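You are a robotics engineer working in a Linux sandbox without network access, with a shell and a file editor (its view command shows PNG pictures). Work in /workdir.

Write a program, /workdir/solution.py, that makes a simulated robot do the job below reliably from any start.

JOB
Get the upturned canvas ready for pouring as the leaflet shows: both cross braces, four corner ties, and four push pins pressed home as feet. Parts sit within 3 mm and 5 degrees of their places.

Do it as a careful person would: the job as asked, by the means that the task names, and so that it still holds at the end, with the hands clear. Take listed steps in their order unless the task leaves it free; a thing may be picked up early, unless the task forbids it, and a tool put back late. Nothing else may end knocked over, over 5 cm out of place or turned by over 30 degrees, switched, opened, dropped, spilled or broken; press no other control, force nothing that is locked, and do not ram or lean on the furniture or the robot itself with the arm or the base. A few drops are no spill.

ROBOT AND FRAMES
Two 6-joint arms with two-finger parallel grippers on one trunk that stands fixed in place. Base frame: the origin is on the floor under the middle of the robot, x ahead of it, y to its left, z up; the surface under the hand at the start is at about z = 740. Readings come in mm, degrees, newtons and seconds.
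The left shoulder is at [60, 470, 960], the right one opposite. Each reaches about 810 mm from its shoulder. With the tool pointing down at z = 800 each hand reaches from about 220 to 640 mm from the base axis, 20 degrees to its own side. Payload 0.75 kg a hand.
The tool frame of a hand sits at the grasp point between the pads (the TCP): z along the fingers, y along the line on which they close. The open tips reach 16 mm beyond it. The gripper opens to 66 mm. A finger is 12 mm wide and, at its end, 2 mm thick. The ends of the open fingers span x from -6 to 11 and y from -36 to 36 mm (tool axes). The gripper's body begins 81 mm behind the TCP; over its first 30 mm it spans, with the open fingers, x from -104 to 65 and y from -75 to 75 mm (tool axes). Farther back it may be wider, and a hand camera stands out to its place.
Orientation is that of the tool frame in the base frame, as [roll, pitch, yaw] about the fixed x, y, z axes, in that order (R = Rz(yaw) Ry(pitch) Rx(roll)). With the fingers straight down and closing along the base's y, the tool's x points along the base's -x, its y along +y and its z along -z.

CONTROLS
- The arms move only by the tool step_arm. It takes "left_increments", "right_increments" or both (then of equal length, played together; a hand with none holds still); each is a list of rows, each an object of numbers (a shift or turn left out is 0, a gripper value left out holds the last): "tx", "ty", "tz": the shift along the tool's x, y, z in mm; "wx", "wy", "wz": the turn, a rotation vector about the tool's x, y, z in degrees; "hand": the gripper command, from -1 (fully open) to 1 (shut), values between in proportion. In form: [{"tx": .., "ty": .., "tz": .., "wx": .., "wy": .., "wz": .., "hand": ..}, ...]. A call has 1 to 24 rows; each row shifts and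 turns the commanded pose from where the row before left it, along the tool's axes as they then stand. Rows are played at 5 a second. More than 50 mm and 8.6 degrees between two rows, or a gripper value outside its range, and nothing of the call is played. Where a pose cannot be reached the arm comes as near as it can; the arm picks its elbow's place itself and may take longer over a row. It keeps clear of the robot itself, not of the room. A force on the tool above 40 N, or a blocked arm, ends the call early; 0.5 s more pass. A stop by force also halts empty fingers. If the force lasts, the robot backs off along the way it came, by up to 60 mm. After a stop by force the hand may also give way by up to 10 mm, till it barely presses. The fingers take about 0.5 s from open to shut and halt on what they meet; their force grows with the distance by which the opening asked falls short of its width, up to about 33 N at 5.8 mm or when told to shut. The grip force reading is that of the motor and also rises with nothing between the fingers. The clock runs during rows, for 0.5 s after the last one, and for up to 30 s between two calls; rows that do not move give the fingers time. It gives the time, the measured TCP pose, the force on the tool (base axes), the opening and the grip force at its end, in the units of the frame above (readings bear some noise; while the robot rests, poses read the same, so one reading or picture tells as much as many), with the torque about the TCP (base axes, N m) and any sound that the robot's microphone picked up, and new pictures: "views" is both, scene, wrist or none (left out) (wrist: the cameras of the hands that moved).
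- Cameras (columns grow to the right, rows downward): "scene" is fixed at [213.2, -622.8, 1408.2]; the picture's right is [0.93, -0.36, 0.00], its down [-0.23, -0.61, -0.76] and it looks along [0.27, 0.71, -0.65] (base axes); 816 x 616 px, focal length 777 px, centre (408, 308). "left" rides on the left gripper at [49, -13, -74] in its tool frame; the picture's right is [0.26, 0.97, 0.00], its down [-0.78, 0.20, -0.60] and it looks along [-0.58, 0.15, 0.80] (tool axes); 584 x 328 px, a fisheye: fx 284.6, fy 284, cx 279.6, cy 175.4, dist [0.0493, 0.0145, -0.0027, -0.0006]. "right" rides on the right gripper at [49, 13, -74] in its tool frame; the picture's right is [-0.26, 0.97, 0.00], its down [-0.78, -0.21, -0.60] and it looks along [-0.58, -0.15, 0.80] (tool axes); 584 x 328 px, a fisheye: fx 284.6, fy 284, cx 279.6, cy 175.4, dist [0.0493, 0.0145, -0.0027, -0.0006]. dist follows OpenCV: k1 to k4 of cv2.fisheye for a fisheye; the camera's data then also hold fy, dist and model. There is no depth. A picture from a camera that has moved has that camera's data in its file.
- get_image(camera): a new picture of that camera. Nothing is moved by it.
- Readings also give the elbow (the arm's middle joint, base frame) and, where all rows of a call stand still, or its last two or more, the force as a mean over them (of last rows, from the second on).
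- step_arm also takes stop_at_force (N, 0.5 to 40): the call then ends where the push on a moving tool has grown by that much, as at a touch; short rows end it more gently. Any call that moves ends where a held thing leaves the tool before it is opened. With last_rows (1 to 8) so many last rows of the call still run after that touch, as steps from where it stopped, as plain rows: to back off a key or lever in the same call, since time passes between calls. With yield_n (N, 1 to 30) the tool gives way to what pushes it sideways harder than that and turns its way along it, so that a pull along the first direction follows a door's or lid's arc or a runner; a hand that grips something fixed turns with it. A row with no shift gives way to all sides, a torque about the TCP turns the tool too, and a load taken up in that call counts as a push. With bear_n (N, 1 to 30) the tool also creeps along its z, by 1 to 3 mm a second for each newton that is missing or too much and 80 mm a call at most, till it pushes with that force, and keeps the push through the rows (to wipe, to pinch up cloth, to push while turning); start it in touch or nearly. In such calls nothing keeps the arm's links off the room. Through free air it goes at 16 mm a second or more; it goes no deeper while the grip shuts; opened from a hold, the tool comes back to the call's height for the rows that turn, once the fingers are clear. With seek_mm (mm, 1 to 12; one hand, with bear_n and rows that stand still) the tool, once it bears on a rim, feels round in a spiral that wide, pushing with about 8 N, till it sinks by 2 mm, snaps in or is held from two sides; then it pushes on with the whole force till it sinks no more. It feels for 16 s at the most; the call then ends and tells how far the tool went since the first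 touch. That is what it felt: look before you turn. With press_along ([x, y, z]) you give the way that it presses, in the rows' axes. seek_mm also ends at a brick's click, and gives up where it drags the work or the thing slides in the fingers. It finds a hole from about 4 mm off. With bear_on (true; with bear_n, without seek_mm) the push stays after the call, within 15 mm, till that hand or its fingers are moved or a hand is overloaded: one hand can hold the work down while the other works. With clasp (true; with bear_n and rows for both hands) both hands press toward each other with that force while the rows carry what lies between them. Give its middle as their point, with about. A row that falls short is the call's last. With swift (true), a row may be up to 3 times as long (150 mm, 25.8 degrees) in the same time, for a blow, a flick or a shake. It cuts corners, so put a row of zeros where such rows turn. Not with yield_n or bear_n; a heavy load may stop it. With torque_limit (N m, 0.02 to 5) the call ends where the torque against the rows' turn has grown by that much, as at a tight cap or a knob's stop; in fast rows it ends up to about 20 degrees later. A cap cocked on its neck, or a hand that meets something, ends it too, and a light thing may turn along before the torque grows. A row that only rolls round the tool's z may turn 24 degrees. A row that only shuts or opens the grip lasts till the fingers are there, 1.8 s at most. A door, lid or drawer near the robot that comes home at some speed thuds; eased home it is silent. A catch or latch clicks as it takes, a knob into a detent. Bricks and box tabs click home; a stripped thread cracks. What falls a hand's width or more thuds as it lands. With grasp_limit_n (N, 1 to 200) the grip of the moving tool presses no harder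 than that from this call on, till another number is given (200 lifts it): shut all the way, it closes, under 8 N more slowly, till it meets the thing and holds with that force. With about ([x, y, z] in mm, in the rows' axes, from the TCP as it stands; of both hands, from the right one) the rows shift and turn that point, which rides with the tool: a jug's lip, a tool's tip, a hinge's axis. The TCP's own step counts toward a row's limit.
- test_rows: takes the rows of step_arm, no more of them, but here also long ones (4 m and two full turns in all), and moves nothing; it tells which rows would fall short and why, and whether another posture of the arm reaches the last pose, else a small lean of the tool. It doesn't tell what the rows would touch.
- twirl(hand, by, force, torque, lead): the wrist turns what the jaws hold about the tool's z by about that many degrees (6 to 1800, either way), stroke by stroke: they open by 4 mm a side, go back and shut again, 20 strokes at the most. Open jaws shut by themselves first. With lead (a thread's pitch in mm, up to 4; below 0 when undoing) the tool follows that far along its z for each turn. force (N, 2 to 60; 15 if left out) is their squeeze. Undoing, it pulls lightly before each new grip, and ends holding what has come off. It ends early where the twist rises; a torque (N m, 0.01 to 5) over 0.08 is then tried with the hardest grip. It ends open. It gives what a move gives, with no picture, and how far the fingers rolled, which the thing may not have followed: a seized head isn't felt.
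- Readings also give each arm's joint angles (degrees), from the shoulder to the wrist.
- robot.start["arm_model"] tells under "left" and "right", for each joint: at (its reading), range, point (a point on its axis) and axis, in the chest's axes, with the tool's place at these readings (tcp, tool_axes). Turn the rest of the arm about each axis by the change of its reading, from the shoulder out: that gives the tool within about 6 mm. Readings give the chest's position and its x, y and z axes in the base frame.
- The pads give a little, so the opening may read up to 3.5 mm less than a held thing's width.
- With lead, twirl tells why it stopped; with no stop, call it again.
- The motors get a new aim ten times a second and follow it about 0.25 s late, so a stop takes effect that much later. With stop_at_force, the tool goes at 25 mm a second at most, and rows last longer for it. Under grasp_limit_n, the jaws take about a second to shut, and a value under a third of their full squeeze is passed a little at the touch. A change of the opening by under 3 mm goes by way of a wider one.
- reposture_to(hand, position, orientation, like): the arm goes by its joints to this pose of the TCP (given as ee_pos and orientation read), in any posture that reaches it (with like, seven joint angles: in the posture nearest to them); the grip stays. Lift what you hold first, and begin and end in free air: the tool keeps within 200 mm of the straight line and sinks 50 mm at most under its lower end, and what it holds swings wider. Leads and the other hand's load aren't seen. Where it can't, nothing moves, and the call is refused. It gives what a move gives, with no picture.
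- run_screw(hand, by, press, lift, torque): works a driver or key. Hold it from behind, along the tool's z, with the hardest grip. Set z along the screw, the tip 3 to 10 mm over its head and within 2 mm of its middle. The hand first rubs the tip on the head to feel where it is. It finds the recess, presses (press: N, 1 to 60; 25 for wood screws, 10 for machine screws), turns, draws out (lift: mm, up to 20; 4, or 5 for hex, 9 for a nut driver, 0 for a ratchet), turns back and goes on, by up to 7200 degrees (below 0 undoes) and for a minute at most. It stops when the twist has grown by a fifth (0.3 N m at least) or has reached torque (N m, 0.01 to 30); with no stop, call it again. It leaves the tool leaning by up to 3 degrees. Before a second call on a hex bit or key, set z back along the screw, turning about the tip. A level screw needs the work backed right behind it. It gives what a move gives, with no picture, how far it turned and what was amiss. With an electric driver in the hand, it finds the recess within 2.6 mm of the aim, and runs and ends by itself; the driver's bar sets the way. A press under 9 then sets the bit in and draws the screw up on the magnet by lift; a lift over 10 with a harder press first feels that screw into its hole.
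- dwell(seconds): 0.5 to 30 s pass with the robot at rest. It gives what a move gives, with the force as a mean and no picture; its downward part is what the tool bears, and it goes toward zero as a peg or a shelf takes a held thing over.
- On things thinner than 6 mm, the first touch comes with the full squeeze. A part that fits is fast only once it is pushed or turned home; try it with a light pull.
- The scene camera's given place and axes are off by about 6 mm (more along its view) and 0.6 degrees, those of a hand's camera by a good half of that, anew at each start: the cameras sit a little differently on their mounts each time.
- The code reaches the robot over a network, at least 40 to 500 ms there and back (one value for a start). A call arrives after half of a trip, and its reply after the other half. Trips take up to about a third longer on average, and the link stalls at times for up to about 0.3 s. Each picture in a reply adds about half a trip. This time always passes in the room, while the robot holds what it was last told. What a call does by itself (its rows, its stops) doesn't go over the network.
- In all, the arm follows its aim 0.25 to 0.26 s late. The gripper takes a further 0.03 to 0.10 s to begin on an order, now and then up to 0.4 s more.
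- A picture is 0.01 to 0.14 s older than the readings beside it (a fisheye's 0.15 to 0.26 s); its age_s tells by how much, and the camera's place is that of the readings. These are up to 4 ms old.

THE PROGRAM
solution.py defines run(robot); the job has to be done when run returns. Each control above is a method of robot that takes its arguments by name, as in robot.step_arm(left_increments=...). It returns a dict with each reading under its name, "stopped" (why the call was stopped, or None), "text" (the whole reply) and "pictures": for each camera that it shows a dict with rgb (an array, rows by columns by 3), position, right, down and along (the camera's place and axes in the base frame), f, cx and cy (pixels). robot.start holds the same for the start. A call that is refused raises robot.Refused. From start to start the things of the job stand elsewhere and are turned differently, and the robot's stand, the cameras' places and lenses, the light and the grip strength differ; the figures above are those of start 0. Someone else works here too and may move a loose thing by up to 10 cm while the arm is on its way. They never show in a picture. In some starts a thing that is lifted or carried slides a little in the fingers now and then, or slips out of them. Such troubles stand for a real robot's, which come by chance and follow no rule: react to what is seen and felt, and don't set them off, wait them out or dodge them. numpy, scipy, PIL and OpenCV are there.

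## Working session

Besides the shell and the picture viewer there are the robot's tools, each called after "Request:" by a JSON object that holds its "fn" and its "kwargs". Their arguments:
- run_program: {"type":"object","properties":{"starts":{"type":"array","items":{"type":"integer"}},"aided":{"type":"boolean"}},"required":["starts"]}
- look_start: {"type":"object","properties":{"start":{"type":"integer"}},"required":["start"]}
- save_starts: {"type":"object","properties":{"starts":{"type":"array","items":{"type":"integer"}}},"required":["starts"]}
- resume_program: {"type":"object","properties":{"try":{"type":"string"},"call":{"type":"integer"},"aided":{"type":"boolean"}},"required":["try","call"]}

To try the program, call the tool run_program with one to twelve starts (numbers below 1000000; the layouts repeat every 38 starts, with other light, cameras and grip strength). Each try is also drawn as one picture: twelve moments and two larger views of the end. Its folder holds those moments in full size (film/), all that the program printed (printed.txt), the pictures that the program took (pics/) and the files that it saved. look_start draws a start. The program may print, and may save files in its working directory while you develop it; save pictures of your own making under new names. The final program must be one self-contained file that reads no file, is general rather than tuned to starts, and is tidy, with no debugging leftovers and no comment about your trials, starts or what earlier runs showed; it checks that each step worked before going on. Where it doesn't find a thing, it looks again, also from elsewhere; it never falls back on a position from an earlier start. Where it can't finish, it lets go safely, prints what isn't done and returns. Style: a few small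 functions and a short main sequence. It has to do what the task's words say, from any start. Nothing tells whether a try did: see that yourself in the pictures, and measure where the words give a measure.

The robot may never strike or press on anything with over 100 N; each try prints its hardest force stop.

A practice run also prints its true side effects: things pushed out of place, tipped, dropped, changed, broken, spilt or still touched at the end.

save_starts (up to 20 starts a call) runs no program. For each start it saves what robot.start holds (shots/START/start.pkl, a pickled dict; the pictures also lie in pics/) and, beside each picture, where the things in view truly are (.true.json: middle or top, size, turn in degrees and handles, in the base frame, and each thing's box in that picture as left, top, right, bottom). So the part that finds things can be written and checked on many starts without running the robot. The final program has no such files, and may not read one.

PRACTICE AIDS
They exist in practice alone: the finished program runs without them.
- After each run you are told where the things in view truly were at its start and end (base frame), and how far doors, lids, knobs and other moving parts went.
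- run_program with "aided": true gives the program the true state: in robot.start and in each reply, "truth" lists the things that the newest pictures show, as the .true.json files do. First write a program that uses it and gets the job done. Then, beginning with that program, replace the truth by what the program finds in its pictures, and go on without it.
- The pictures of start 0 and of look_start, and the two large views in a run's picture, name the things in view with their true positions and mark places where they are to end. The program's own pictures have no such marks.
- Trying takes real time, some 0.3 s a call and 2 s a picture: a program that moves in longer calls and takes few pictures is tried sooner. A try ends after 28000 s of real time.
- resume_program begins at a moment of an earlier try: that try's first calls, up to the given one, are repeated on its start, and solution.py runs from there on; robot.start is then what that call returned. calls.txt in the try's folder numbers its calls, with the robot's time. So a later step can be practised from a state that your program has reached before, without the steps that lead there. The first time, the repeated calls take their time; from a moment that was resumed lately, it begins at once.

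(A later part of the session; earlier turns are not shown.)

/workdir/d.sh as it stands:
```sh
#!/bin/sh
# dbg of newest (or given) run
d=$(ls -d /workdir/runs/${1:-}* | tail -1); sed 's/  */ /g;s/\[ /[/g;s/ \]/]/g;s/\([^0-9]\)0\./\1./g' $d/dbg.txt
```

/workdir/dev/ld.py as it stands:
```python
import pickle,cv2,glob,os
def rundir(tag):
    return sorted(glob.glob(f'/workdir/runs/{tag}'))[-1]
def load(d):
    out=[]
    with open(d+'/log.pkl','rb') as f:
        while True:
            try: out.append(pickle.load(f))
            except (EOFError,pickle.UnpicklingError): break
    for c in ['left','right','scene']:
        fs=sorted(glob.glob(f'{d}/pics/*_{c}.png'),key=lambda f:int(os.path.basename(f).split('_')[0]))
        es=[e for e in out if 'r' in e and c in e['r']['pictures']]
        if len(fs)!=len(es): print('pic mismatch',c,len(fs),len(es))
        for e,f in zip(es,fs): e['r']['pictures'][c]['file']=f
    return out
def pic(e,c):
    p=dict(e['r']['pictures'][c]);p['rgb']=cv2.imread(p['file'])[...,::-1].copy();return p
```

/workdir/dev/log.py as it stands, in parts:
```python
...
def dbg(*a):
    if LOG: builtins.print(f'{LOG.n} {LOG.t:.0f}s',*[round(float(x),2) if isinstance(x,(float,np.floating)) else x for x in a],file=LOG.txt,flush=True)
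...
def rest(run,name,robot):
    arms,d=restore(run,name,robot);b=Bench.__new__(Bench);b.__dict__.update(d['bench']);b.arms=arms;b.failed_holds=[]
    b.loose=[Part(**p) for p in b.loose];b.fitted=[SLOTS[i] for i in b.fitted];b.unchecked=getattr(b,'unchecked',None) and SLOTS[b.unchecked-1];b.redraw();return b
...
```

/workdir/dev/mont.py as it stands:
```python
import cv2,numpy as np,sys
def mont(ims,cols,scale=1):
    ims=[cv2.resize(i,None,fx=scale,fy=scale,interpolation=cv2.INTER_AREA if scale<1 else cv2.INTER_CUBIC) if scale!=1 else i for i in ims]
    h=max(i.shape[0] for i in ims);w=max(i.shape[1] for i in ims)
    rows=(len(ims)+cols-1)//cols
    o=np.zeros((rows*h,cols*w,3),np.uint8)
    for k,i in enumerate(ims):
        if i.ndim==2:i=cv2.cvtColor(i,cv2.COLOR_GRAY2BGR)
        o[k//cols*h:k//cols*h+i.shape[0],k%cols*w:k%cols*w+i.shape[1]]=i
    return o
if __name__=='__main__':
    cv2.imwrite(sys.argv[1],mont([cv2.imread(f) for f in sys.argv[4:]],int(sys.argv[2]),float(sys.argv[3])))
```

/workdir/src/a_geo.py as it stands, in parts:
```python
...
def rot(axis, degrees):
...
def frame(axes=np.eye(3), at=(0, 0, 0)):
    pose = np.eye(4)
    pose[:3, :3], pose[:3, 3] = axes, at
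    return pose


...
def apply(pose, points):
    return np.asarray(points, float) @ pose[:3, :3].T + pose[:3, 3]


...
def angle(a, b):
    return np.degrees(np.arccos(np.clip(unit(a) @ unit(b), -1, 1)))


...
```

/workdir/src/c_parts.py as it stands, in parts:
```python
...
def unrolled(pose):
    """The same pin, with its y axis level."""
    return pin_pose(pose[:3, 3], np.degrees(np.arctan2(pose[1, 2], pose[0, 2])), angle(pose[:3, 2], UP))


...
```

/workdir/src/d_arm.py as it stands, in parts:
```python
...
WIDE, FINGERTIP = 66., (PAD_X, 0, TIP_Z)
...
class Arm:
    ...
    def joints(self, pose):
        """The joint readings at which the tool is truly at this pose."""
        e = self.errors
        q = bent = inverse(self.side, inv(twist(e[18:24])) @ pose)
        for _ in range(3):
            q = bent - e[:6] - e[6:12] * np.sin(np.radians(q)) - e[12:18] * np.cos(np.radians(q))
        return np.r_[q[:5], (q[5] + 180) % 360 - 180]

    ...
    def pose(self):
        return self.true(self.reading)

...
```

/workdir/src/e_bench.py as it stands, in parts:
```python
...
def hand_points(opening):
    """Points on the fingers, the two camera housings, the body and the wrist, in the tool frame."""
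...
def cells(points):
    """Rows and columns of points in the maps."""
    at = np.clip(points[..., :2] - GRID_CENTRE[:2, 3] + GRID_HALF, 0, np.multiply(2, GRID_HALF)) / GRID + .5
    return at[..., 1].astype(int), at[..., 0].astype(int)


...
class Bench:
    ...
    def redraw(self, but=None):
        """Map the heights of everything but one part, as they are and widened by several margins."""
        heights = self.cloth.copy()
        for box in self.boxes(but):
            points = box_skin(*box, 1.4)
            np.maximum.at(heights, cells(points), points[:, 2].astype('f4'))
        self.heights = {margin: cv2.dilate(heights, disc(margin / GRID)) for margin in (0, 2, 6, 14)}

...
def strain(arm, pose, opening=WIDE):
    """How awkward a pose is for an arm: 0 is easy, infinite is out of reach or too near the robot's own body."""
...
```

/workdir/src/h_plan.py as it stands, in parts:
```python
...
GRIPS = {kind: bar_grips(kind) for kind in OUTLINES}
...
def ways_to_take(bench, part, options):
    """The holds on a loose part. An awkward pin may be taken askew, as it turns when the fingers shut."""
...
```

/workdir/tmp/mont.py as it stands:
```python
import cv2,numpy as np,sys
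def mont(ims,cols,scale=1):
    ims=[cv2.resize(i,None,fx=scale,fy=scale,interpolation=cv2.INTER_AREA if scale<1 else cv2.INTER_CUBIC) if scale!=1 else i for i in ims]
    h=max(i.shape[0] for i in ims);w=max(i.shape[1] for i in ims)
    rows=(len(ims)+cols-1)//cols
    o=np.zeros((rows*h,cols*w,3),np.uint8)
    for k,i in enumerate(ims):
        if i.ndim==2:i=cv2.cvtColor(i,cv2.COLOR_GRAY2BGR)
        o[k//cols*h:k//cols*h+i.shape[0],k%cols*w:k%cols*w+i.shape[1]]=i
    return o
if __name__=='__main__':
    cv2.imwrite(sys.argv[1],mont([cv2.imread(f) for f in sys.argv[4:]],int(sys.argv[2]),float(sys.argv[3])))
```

```bash
cd /workdir/dev && cat lib.py | head -40; ls ../runs/038_start63/ck_6*; cat > t10.py <<'E'
from lib import *
import sys
run,ck=sys.argv[1].split(':');b=rest(run,ck,None)
p=max((p for p in b.loose if p.kind=='pin'),key=lambda p:p.pose[0,3]);print(p.pose)
b.redraw(but=p)
options=list(itertools.product(b.arms,GRIPS['pin']))
W=ways_to_take(b,p,options)
for (arm,g),h in sorted(W.items(),key=lambda x:x[1].cost)[:12]:
    print(arm.name,GRIPS['pin'].index(g),g.width,round(h.cost,1),'y',h.tool[:3,1],'z',h.tool[:3,2],'q',arm.joints(h.tool),'strain',round(strain(arm,h.tool),1),'skew',round(90-angle(h.tool[:3,1],p.pose[:3,2]),0),'tip',apply(h.tool,FINGERTIP),h.opening)
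print(b.arms[0].errors)
E
python3 t10.py 038_start63:6_364; python3 - <<'E'
import pickle
s=pickle.load(open('/workdir/shots/0/start.pkl','rb'))
for j in s['arm_model']['left']['joints'] if 'joints' in s['arm_model']['left'] else s['arm_model']['left'].items():print(j)
E
python3 ov.py 038_start63 364,373,375,381 2 0,0,584,328 1.3
```

```text
import glob
exec(''.join(open(f).read() for f in sorted(glob.glob('/workdir/src/[a-z]_*.py')))+open('/workdir/dev/log.py').read())
from ld import *
from mont import mont
def looks(d):
    L=load(d);o=[]
    for i,b in enumerate(L):
        if 'look' in b:
            a=next(e for e in L[i::-1] if 'r' in e and b['look'] in e['r']['pictures'])
            b=dict(b);b['e']=a;o.append(b)
    return o
def mkview(b,margin=6):
    p=pic(b['e'],b['look']);v=View(p,b['camera'],b['gains']).past_fingers(b['pose'],b['opening'],margin);v.bgr=p['rgb'][...,::-1].copy();v.tool=b['pose'];v.n=b['n'];return v
def crop(v,P,r,k,im=None):
    u=v.project(np.array(P,float));im=v.bgr if im is None else im
    return cv2.resize(cv2.getRectSubPix(im,(2*r,2*r),(float(u[0]),float(u[1]))),None,fx=k,fy=k,interpolation=cv2.INTER_CUBIC)
def drawpin(v,pose,im,col=(0,255,0),k=1,o=(0,0)):
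    ax=unit(np.cross(pose[:3,2],pose[:3,3]-v.camera[:3,3]))
    for s in (-1,1):
        P=pose[:3,3]+PIN_PROFILE[:,:1]*pose[:3,2]+s*PIN_PROFILE[:,1:]*ax
        cv2.polylines(im,[(((v.project(P)-o+.5)*k-.5)*16).astype('i4')],False,col,1,cv2.LINE_AA,4)
    cv2.circle(im,tuple((((v.project(apply(pose,NEEDLE_TIP))-o+.5)*k-.5)).astype(int).tolist()),2,col,-1)
def pincrop(v,poses,P,mm=36,size=200):
    r=int(mm*285/norm(v.camera[:3,3]-P));k=size/(2*r);im=crop(v,P,r,k);o=v.project(np.array(P,float))-r+.5
    for p in poses:drawpin(v,p,im,k=k,o=o)
    return im
../runs/038_start63/ck_6_354.pkl
../runs/038_start63/ck_6_358.pkl
../runs/038_start63/ck_6_364.pkl
../runs/038_start63/ck_6_373.pkl
../runs/038_start63/ck_6_392.pkl
../runs/038_start63/ck_6_419.pkl
../runs/038_start63/ck_6_423.pkl
../runs/038_start63/ck_6_447.pkl
../runs/038_start63/ck_6_451.pkl
[[  0.    -1.    -0.09 636.12]
 [ -0.01  -0.09   1.    59.26]
 [ -1.     0.    -0.01 748.5 ]
 [  0.     0.     0.     1.  ]]
left 25 29 29.2 y [-0.26 -0.97  0.01] z [ 0.61 -0.17 -0.78] q [-40.33  68.17  40.38  24.96  38.77 138.37] strain 9.4 skew -70.0 tip [634.91  59.6  753.09] 42
left 24 29 32.6 y [ 0.36  0.93 -0.01] z [ 0.58 -0.23 -0.78] q [-38.87  67.11  41.57  18.34  36.06 -30.56] strain 7.9 skew 64.0 tip [634.95  59.73 754.91] 50
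[ 0.49  0.19  0.22 -0.53 -1.45  1.34 -0.05  0.01  0.12 -0.06  0.02 -0.02  0.04 -0.    0.    0.33 -0.02  0.02 -2.54 -1.57  0.24 -0.14 -0.26  0.07  0.44 -4.31 -2.56 -0.23 -0.02 -0.01]
('at', [49.59, 3.33, 0.0, 81.39, 0.02, 96.54, 49.38])
('range', [[-175.0, 175.0], [-104.0, 70.0], [0.0, 0.0], [2.0, 178.0], [-175.0, 175.0], [-105.0, 126.0], [-175.0, 175.0]])
('point', [[60.0, 470.0, -48.0], [60.0, 470.0, 0.0], [60.0, 470.0, 0.0], [109.8, 411.5, 296.0], [238.9, 259.8, 314.4], [303.5, 184.0, 323.6], [302.0, 185.7, 218.9]])
('axis', [[0.0, 0.0, -1.0], [0.7614, 0.6483, 0.0], [0.0, 0.0, 0.0], [0.7614, 0.6483, 0.0], [-0.6455, 0.7582, -0.0919], [0.7614, 0.6482, -0.0004], [0.0146, -0.0166, 0.9998]])
('slides', [False, False, False, False, False, False, False])
('tcp', [300.7, 187.3, 123.9])
('tool_axes', [[-0.9999, 0.0029, 0.0139], [0.0031, 0.9999, 0.0166], [-0.0138, 0.0166, -0.9998]])
```

View /workdir/tmp/a.jpg

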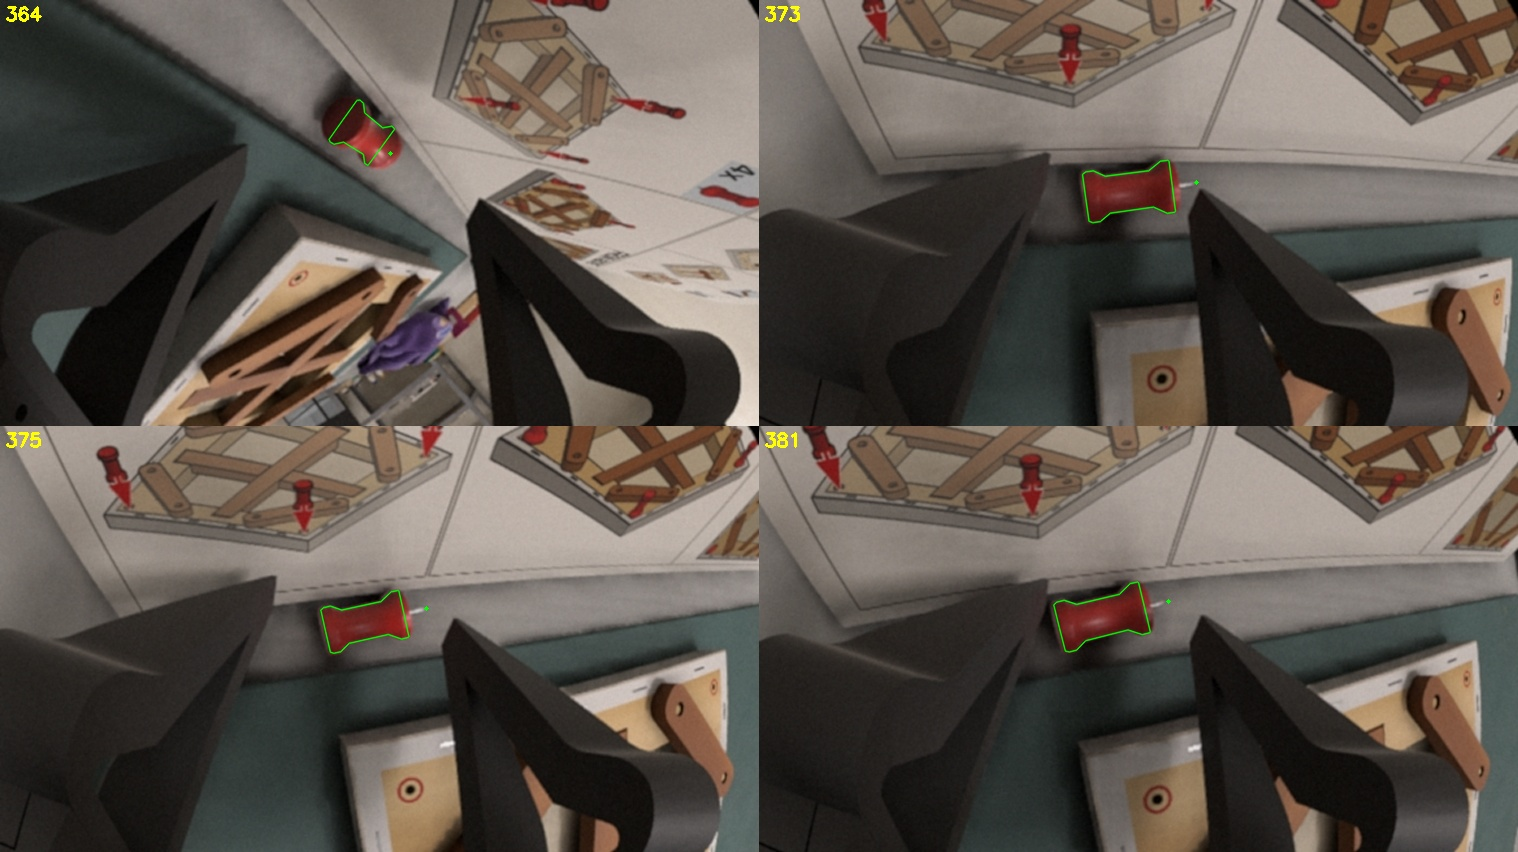

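```bash
cd /workdir/dev && cat > t11.py <<'E'
from lib import *
import sys
run,ck=sys.argv[1].split(':');b=rest(run,ck,None)
p=max((p for p in b.loose if p.kind=='pin'),key=lambda p:p.pose[0,3]);p.pose[2,3]=748.5;print(p.pose[:3,3],p.pose[:3,2])
b.redraw(but=p);arm=b.arms[0];R=[]
for gi,g in enumerate(GRIPS['pin']):
  for skew in range(-40,41,4):
    for roll in range(0,360,2):
        turned=unrolled(p.pose)@frame(rot('z',roll));tool=frame(rot('z',skew)@turned[:3,:3],turned[:3,3])@g.tool
        if tool[2,2]>-.45 or abs(tool[2,1])>.7:continue
        q=arm.joints(tool)
        if q[1]>69.5 or q[2]<30 or abs(q[5])>170:continue
        hand=hand_points(g.width+(15 if g.width>20 else 6));F=apply(tool,hand[hand[:,2]>-30]);B=apply(tool,hand[hand[:,2]<=-30])
        hb=B[:,2]-b.heights[0][cells(B)];hf=F[:,2]-b.heights[0][cells(F)]
        R.append((gi,skew,roll,min(hb.min(),hf.min()),hf.min(),hb.min(),B[hb.argmin()],hand[hand[:,2]<=-30][hb.argmin()],q,tool[:3,2],tool[2,1]))
for gi in range(len(GRIPS['pin'])):
  for skew in range(-40,41,4):
    r=[r for r in R if r[0]==gi and r[1]==skew]
    if r:
        r=max(r,key=lambda r:r[3])
        if r[3]>-4 and (gi>=24 and abs(skew)<29 or skew%8==0):print(gi,skew,'f %.1f b %.1f'%r[4:6],r[6].round(),r[7].round(),r[8].round(1),r[9],round(r[10],2))
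E
python3 t11.py 038_start63:6_364 | sed 's/  */ /g'
```

```text
[636.12 59.26 748.5 ] [-0.09 1. -0.01]
24 -32 f -2.2 b 11.9 [582. 60. 776.] [ 26. -24. -33.] [-37.3 69.1 37.1 8.4 39.6 -16.3] [ 0.52 -0.28 -0.81] -0.01
24 -28 f -3.1 b 10.1 [581. 56. 774.] [ 26. -24. -33.] [-38.3 68. 40.2 14.9 36.7 -25.7] [ 0.56 -0.25 -0.79] -0.01
24 -24 f -1.3 b 10.1 [582. 52. 774.] [ 26. -24. -33.] [-39.2 69. 38.3 19. 39. -32.7] [ 0.58 -0.21 -0.79] -0.01
24 -20 f -2.3 b 6.2 [564. 28. 779.] [ 30. -49. -45.] [-40.3 68.8 39.6 25.9 38.1 -42.4] [ 0.62 -0.18 -0.77] -0.01
24 -16 f -3.3 b 2.9 [525. 55. 776.] [ 65. -26. -75.] [-41.4 69.1 39.9 32.7 38.6 -51.9] [ 0.66 -0.14 -0.74] -0.01
25 -32 f -2.2 b 11.9 [582. 60. 776.] [-21. 24. -33.] [-37.4 67.9 40.1 8.9 37.8 163.2] [ 0.52 -0.28 -0.81] 0.01
25 -28 f -2.1 b 11.9 [582. 56. 776.] [-21. 24. -33.] [-38.3 68.6 38.8 13.2 39.4 155.9] [ 0.54 -0.24 -0.81] 0.01
25 -24 f -1.3 b 10.1 [582. 52. 774.] [-21. 24. -33.] [-39.3 68. 40.9 19.9 37.5 146.3] [ 0.58 -0.21 -0.79] 0.01
25 -20 f -1.2 b 8.4 [565. 28. 782.] [-26. 49. -45.] [-40.2 69.3 38.3 23.3 40.4 140. ] [ 0.59 -0.17 -0.79] 0.01
25 -16 f -3.3 b -1.8 [476. 66. 762.] [-106. 24. -98.] [-41.6 68.4 42. 33.9 37.5 126.7] [ 0.66 -0.14 -0.74] 0.01
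```

```bash
cd /workdir && python3 - <<'E'
import glob,re,numpy as np
for d in sorted(glob.glob('runs/03[158]_*')):
    last=None
    for l in open(d+'/dbg.txt'):
        w=l.split()
        if len(w)<3:continue
        if w[2]=='PLAN':last=l;c=float(w[6 if 'brace' not in l else 7])
        if w[2]=='shut' and (c>16 or float(w[3])<8):print(d[5:],re.sub(r'\s+',' ',last),'->',w[3:])
E
```

```text
031_start21 690 1330s PLAN pin left True 17.12 [721.14 204.7 747.73] [ 399.2 -138.86 778.49] 46.35 45.01  -> ['13.0', '18']
031_start24 149 290s PLAN tie right False 20.07 [ 561.26 -245.4 749.35] [410. 129. 750.5] 40.55 40.0  -> ['18.7', '20.0']
031_start26 368 802s PLAN tie right False 24.7 [ 453.99 -257.51 750.12] [412.48 132.38 750.5 ] 40.34 40.0  -> ['18.9', '20.0']
031_start27 605 1097s PLAN pin left False 16.96 [618.21 239.28 746.43] [390.23 90.91 754.5 ] 15.06 20.0  -> ['28.6', '29']
031_start27 661 1214s PLAN pin left False 17.6 [607.21 247.84 748.74] [390.23 90.91 754.5 ] 15.02 0.0  -> ['28.8', '29']
031_start32 619 1098s PLAN pin left False 16.65 [312.42 113.81 752.75] [349.91 5.3 771.57] 30.0 0.05  -> ['27.7', '29']
031_start36 573 1265s PLAN pin left False 17.09 [595.27 183.87 747.48] [438. 94. 754.5] 15.01 0.0  -> ['28.1', '29']
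031_start49 704 1301s PLAN pin left True 16.32 [544.98 213.88 753.73] [347.87 -89.35 778.29] 41.35 50.07  -> ['11.6', '18']
031_start49 771 1448s PLAN pin left False 17.65 [545.28 212.74 753.7 ] [368. 177. 754.5] 0.81 20.0  -> ['27.9', '29']
031_start69 344 576s PLAN pin left False 17.23 [590.45 137.89 747.58] [368.48 180.38 754.5 ] 30.03 20.0  -> ['28.1', '29']
031_start69 583 1079s PLAN pin left False 17.0 [605.27 215.4 747.48] [357.7 5.13 771.52] 30.0 0.04  -> ['28.4', '29']
035_start30 1132 2091s PLAN pin left False 20.17 [653.39 205.72 748.5 ] [336.94 18.96 772.12] 30.96 29.95  -> ['11.2', '18']
035_start41 373 760s PLAN pin left True 18.16 [515.89 -13.99 761.71] [478.54 43.84 778.5 ] 37.49 20.0  -> ['12.2', '18']
035_start41 464 1034s PLAN pin right False 19.65 [534.7 -36.4 748.5] [314. 94. 754.5] 20.04 20.0  -> ['28.0', '29']
038_start44 653 1129s PLAN pin left False 16.0 [687.42 276.26 748.5 ] [330.17 3.06 772.18] 45.0 0.03  -> ['0.0', '29']
038_start45 602 993s PLAN pin left False 17.68 [628.18 211.68 748.91] [ 335. -138. 754.5] 38.75 30.0  -> ['15.3', '18']
038_start52 643 1221s PLAN pin left False 20.07 [651.55 249.21 748.5 ] [329. 177. 754.5] 27.98 25.0  -> ['11.0', '18']
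038_start55 723 1515s PLAN pin left False 17.76 [590.98 236.51 748.5 ] [373.48 130.08 754.5 ] 17.58 15.0  -> ['11.2', '18']
038_start56 805 1582s PLAN pin left False 26.05 [538.81 138.91 748.5 ] [353. 131. 754.5] 24.02 20.0  -> ['0.0', '29']
038_start56 852 1723s PLAN pin left False 21.68 [542.68 146.66 748.5 ] [353. 131. 754.5] 20.02 20.0  -> ['31.7', '29']
038_start56 941 1956s PLAN pin left False 26.6 [540.09 147.07 748.5 ] [353. 131. 754.5] 20.01 20.0  -> ['31.0', '29']
038_start63 373 638s PLAN pin left False 45.04 [636.7 54. 746.08] [447.95 132.36 754.5 ] 39.09 0.0  -> ['0.0', '29']
```

```bash
cd /workdir && ./d.sh 038_start56 | awk '$1>=795' | grep -E "PLAN|TROUBLE|shut| at |held|sight|MISS|firm" | cut -c1-130; echo; ./d.sh 038_start44 | awk '$1>=645 && $1<730' | grep -E "PLAN|TROUBLE|shut| at |held|sight|MISS|firm" | cut -c1-130; ls runs/038_start56/ck_[69]*; cd dev; python3 ov.py 038_start56 813,860,868,870,950,958 3 100,0,470,280 1.3
```

```text
799 1554s PLAN pin left False 13.31 [531.44 146.25 758.22] [318. 131. 754.5] 18.83 45.0
805 1582s PLAN pin left False 26.05 [538.81 138.91 748.5] [353. 131. 754.5] 24.02 20.0
807 1611s sight pin 97 .97 [1.2 .43 .48 .11 .42 -.1]
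812 1617s sight pin 90 .9 [-.07 -.03 .15 -.49 -.58 -.]
817 1624s at [-.77 .27 -.27 -.26] [-.6 .8 .7]
818 1625s shut .0 29
821 1631s TROUBLE the fingers missed the pin
848 1688s PLAN pin left False 20.7 [542.82 146.4 748.21] [353. 131. 754.5] 20.03 20.0
852 1723s PLAN pin left False 21.68 [542.68 146.66 748.5] [353. 131. 754.5] 20.02 20.0
855 1750s sight pin 91 .99 [.93 .62 .03 -.3 2.17 .03]
857 1752s sight pin 85 .85 [1.11 1.53 -.34 -.11 1.11 -.32]
864 1760s at [-.8 .59 .97 .43] [1.7 -1.6 .1]
865 1762s shut 31.7 29
867 1764s held 31.7 49 .49 [-6.62 -2.46 .15 .52 35.64 .29]
869 1767s held 31.7 52 .52 [-4.31 -1.38 .35 -1.85 36.78 .23]
882 1785s TROUBLE the pin has slipped
909 1845s PLAN pin right False 16.8 [499.11 -161.53 761.85] [319.53 -219.6 754.5] 46.18 45.0
914 1874s TROUBLE a pin is no longer where it was seen
937 1922s PLAN pin left False 26.53 [540.39 147.3 747.95] [353. 131. 754.5] 20.02 20.0
941 1956s PLAN pin left False 26.6 [540.09 147.07 748.5] [353. 131. 754.5] 20.01 20.0
943 1979s sight pin 90 .94 [1.95 .03 .98 1.08 2.11 .05]
946 1982s sight pin 86 .9 [.11 -.69 -.27 .92 .29 -.09]
950 1988s at [.97 -.04 1.5 .1] [-2.1 1.6 .5]
951 1989s shut 31.0 29
953 1992s held 31.0 65 .65 [2.68 -6.35 2.19 1.22 -35.04 -.1]
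956 2000s held 31.0 68 .68 [-3.5 2.3 1.07 -.28 .83 -.01]
969 2017s PLAN pin right True 3.19 [352.57 130.11 754.5] [296.54 -136.5 778.5] 40.0 50.0
972 2030s sight pin 84 1.0 [.2 -3.45 1.01 -23.46 -1.06 -.03]
972 2030s PLAN pin left False 10.43 [356.02 129.1 754.7] [458. 131. 754.5] 1.02 .0
975 2049s sight pin 102 1.0 [.3 -.23 -.57 .03 2.42 -.01]
979 2054s sight pin 99 .99 [.12 .32 -.15 .14 -.88 -.01]
983 2060s at [.15 -.3 -.62 .21] [. .6 .8]
984 2061s shut 11.0 18
986 2063s held 11.0 84 .82 [.2 .13 .3 .1 .02 -.]
988 2068s held 11.0 88 .88 [.16 .07 .11 -.47 -1.38 -.01]
995 2078s PLAN pin left True 4.43 [457.34 131.12 754.5] [296.54 -136.5 778.5] 40.0 50.0
997 2082s sight pin 94 1.0 [.57 .16 .37 .25 .8 -.]
1000 2086s sight pin 94 1.0 [. .32 -.26 -.19 .8 .]
1004 2091s at [.41 .68 -.61 .12] [-1.1 .8 .7]
1005 2092s shut 13.0 18
1007 2095s held 13.0 72 .78 [1.08 .3 -1.02 -1.67 6.6 -.]
1007 2095s firm 13.0 57.27
1009 2097s held 13.0 73 .79 [-.07 -.07 .13 .1 -.65 -.]
1017 2109s PLAN pin left True 5.73 [457.34 130.6 754.5] [296.54 -136.5 778.5] 50.0 40.0
1022 2124s PLAN pin left True 6.07 [457.77 126.78 753.74] [296.54 -136.5 778.5] 50.26 40.0
1024 2130s sight pin 77 .94 [.61 -.59 1.44 -.05 -.95 -.]
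1027 2134s sight pin 68 .97 [-.67 .41 .05 .39 .5 .]
1031 2139s at [.02 .24 -.32 .2] [-.1 .4 1.2]
1032 2141s shut 16.3 18
1034 2143s held 16.3 56 .9 [.01 .17 -.4 .69 -.43 -.]
1034 2143s firm 16.3 39.89
1036 2149s held 11.0 50 .83 [-4.22 -.14 -1.17 -.52 3.26 -.01]
1036 2149s firm 11.0 36.63
1038 2155s held 11.0 53 .88 [.03 .08 -.66 -.07 .27 -.]
1046 2166s TROUBLE the pin sits badly in the fingers
1076 2229s PLAN pin left False 8.82 [459.03 123.06 755.06] [353. 131. 754.5] 1.24 .0
1080 2255s PLAN pin left False 8.82 [459.51 123.85 753.88] [353. 131. 754.5] .64 .0
1082 2270s sight pin 100 1.0 [.09 -.05 .05 .07 .04 .01]
1084 2272s sight pin 100 1.0 [.43 -.17 .18 -.06 -.37 .]
1088 2277s at [.44 -.85 -.87 .02] [-2.8 2.2 .8]
1089 2279s shut 11.0 18
1091 2281s held 11.0 74 .74 [-.83 .01 -.15 -.37 -1.12 .]
1093 2286s held 11.0 79 .79 [.19 .04 .14 -.29 .79 .]
1101 2297s PLAN pin right True 2.8 [352.91 130.55 754.5] [296.68 -136.26 778.5] 40.0 50.0
1104 2307s sight pin 84 1.0 [.24 -.25 -.79 -.63 -.8 -.]
1110 2314s sight pin 77 .96 [-.28 -.01 .34 -.19 .24 -.]
1113 2319s at [.28 .66 1.23 -.07] [-3.8 -7.3 5.3]
1115 2322s shut 13.0 18
1117 2324s held 12.7 58 .83 [.06 -.13 -1.68 -.3 .05 -.]
1117 2324s firm 12.7 49.46
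1120 2332s held 12.7 57 .81 [-.02 .04 .05 .39 -.04 -.]
1120 2332s firm 12.7 49.49
1128 2342s held 12.7 57 .81 [-.09 -.1 -.04 -.18 .33 -.]

647 1100s PLAN pin left False 16.02 [687.56 276.36 747.12] [330.17 3.06 772.18] 45.0 .03
653 1129s PLAN pin left False 16.0 [687.42 276.26 748.5] [330.17 3.06 772.18] 45.0 .03
655 1139s sight pin 91 .99 [2.22 1.28 -.64 -.51 1.45 .]
661 1145s sight pin 91 .99 [.01 .2 -.47 -.65 .96 -.02]
665 1150s at [.55 -.39 .88 -.05] [-2.8 1.2 1.6]
666 1152s shut .0 29
669 1156s TROUBLE the fingers missed the pin
697 1213s PLAN pin left False 12.57 [703.93 232.24 754.13] [336.53 177.91 754.5] 44.76 45.0
701 1236s PLAN pin left False 12.76 [704.4 232.8 755.3] [336.53 177.91 754.5] 45.46 45.0
703 1246s sight pin 59 .95 [.18 -.03 -.88 -.93 .75 3.25]
706 1248s sight pin 64 1.0 [-.34 -.03 .48 .04 -.08 3.22]
710 1254s at [.84 .2 .4 .02] [-3.4 .3 2.5]
711 1255s shut 15.1 18
713 1257s held 14.9 53 .83 [-.34 -.98 -1. -2.79 .82 -.]
717 1270s held 14.9 53 .8 [.1 .05 1.71 .16 -2.52 .01]
725 1279s PLAN pin left True 2.57 [337.72 177.02 754.5] [320.65 -89.08 778.5] 45.0 45.0
728 1290s sight pin 76 .95 [.52 -1.2 .9 2.09 -.57 .01]
runs/038_start56/ck_6_356.pkl
runs/038_start56/ck_6_360.pkl
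runs/038_start56/ck_6_365.pkl
runs/038_start56/ck_6_389.pkl
runs/038_start56/ck_6_426.pkl
runs/038_start56/ck_6_453.pkl
runs/038_start56/ck_6_457.pkl
runs/038_start56/ck_9_1017.pkl
runs/038_start56/ck_9_1022.pkl
runs/038_start56/ck_9_1046.pkl
runs/038_start56/ck_9_1076.pkl
runs/038_start56/ck_9_1080.pkl
runs/038_start56/ck_9_1101.pkl
runs/038_start56/ck_9_795.pkl
runs/038_start56/ck_9_799.pkl
runs/038_start56/ck_9_805.pkl
runs/038_start56/ck_9_821.pkl
runs/038_start56/ck_9_848.pkl
runs/038_start56/ck_9_852.pkl
runs/038_start56/ck_9_882.pkl
runs/038_start56/ck_9_909.pkl
runs/038_start56/ck_9_914.pkl
runs/038_start56/ck_9_937.pkl
runs/038_start56/ck_9_941.pkl
runs/038_start56/ck_9_969.pkl
runs/038_start56/ck_9_972.pkl
runs/038_start56/ck_9_995.pkl
```

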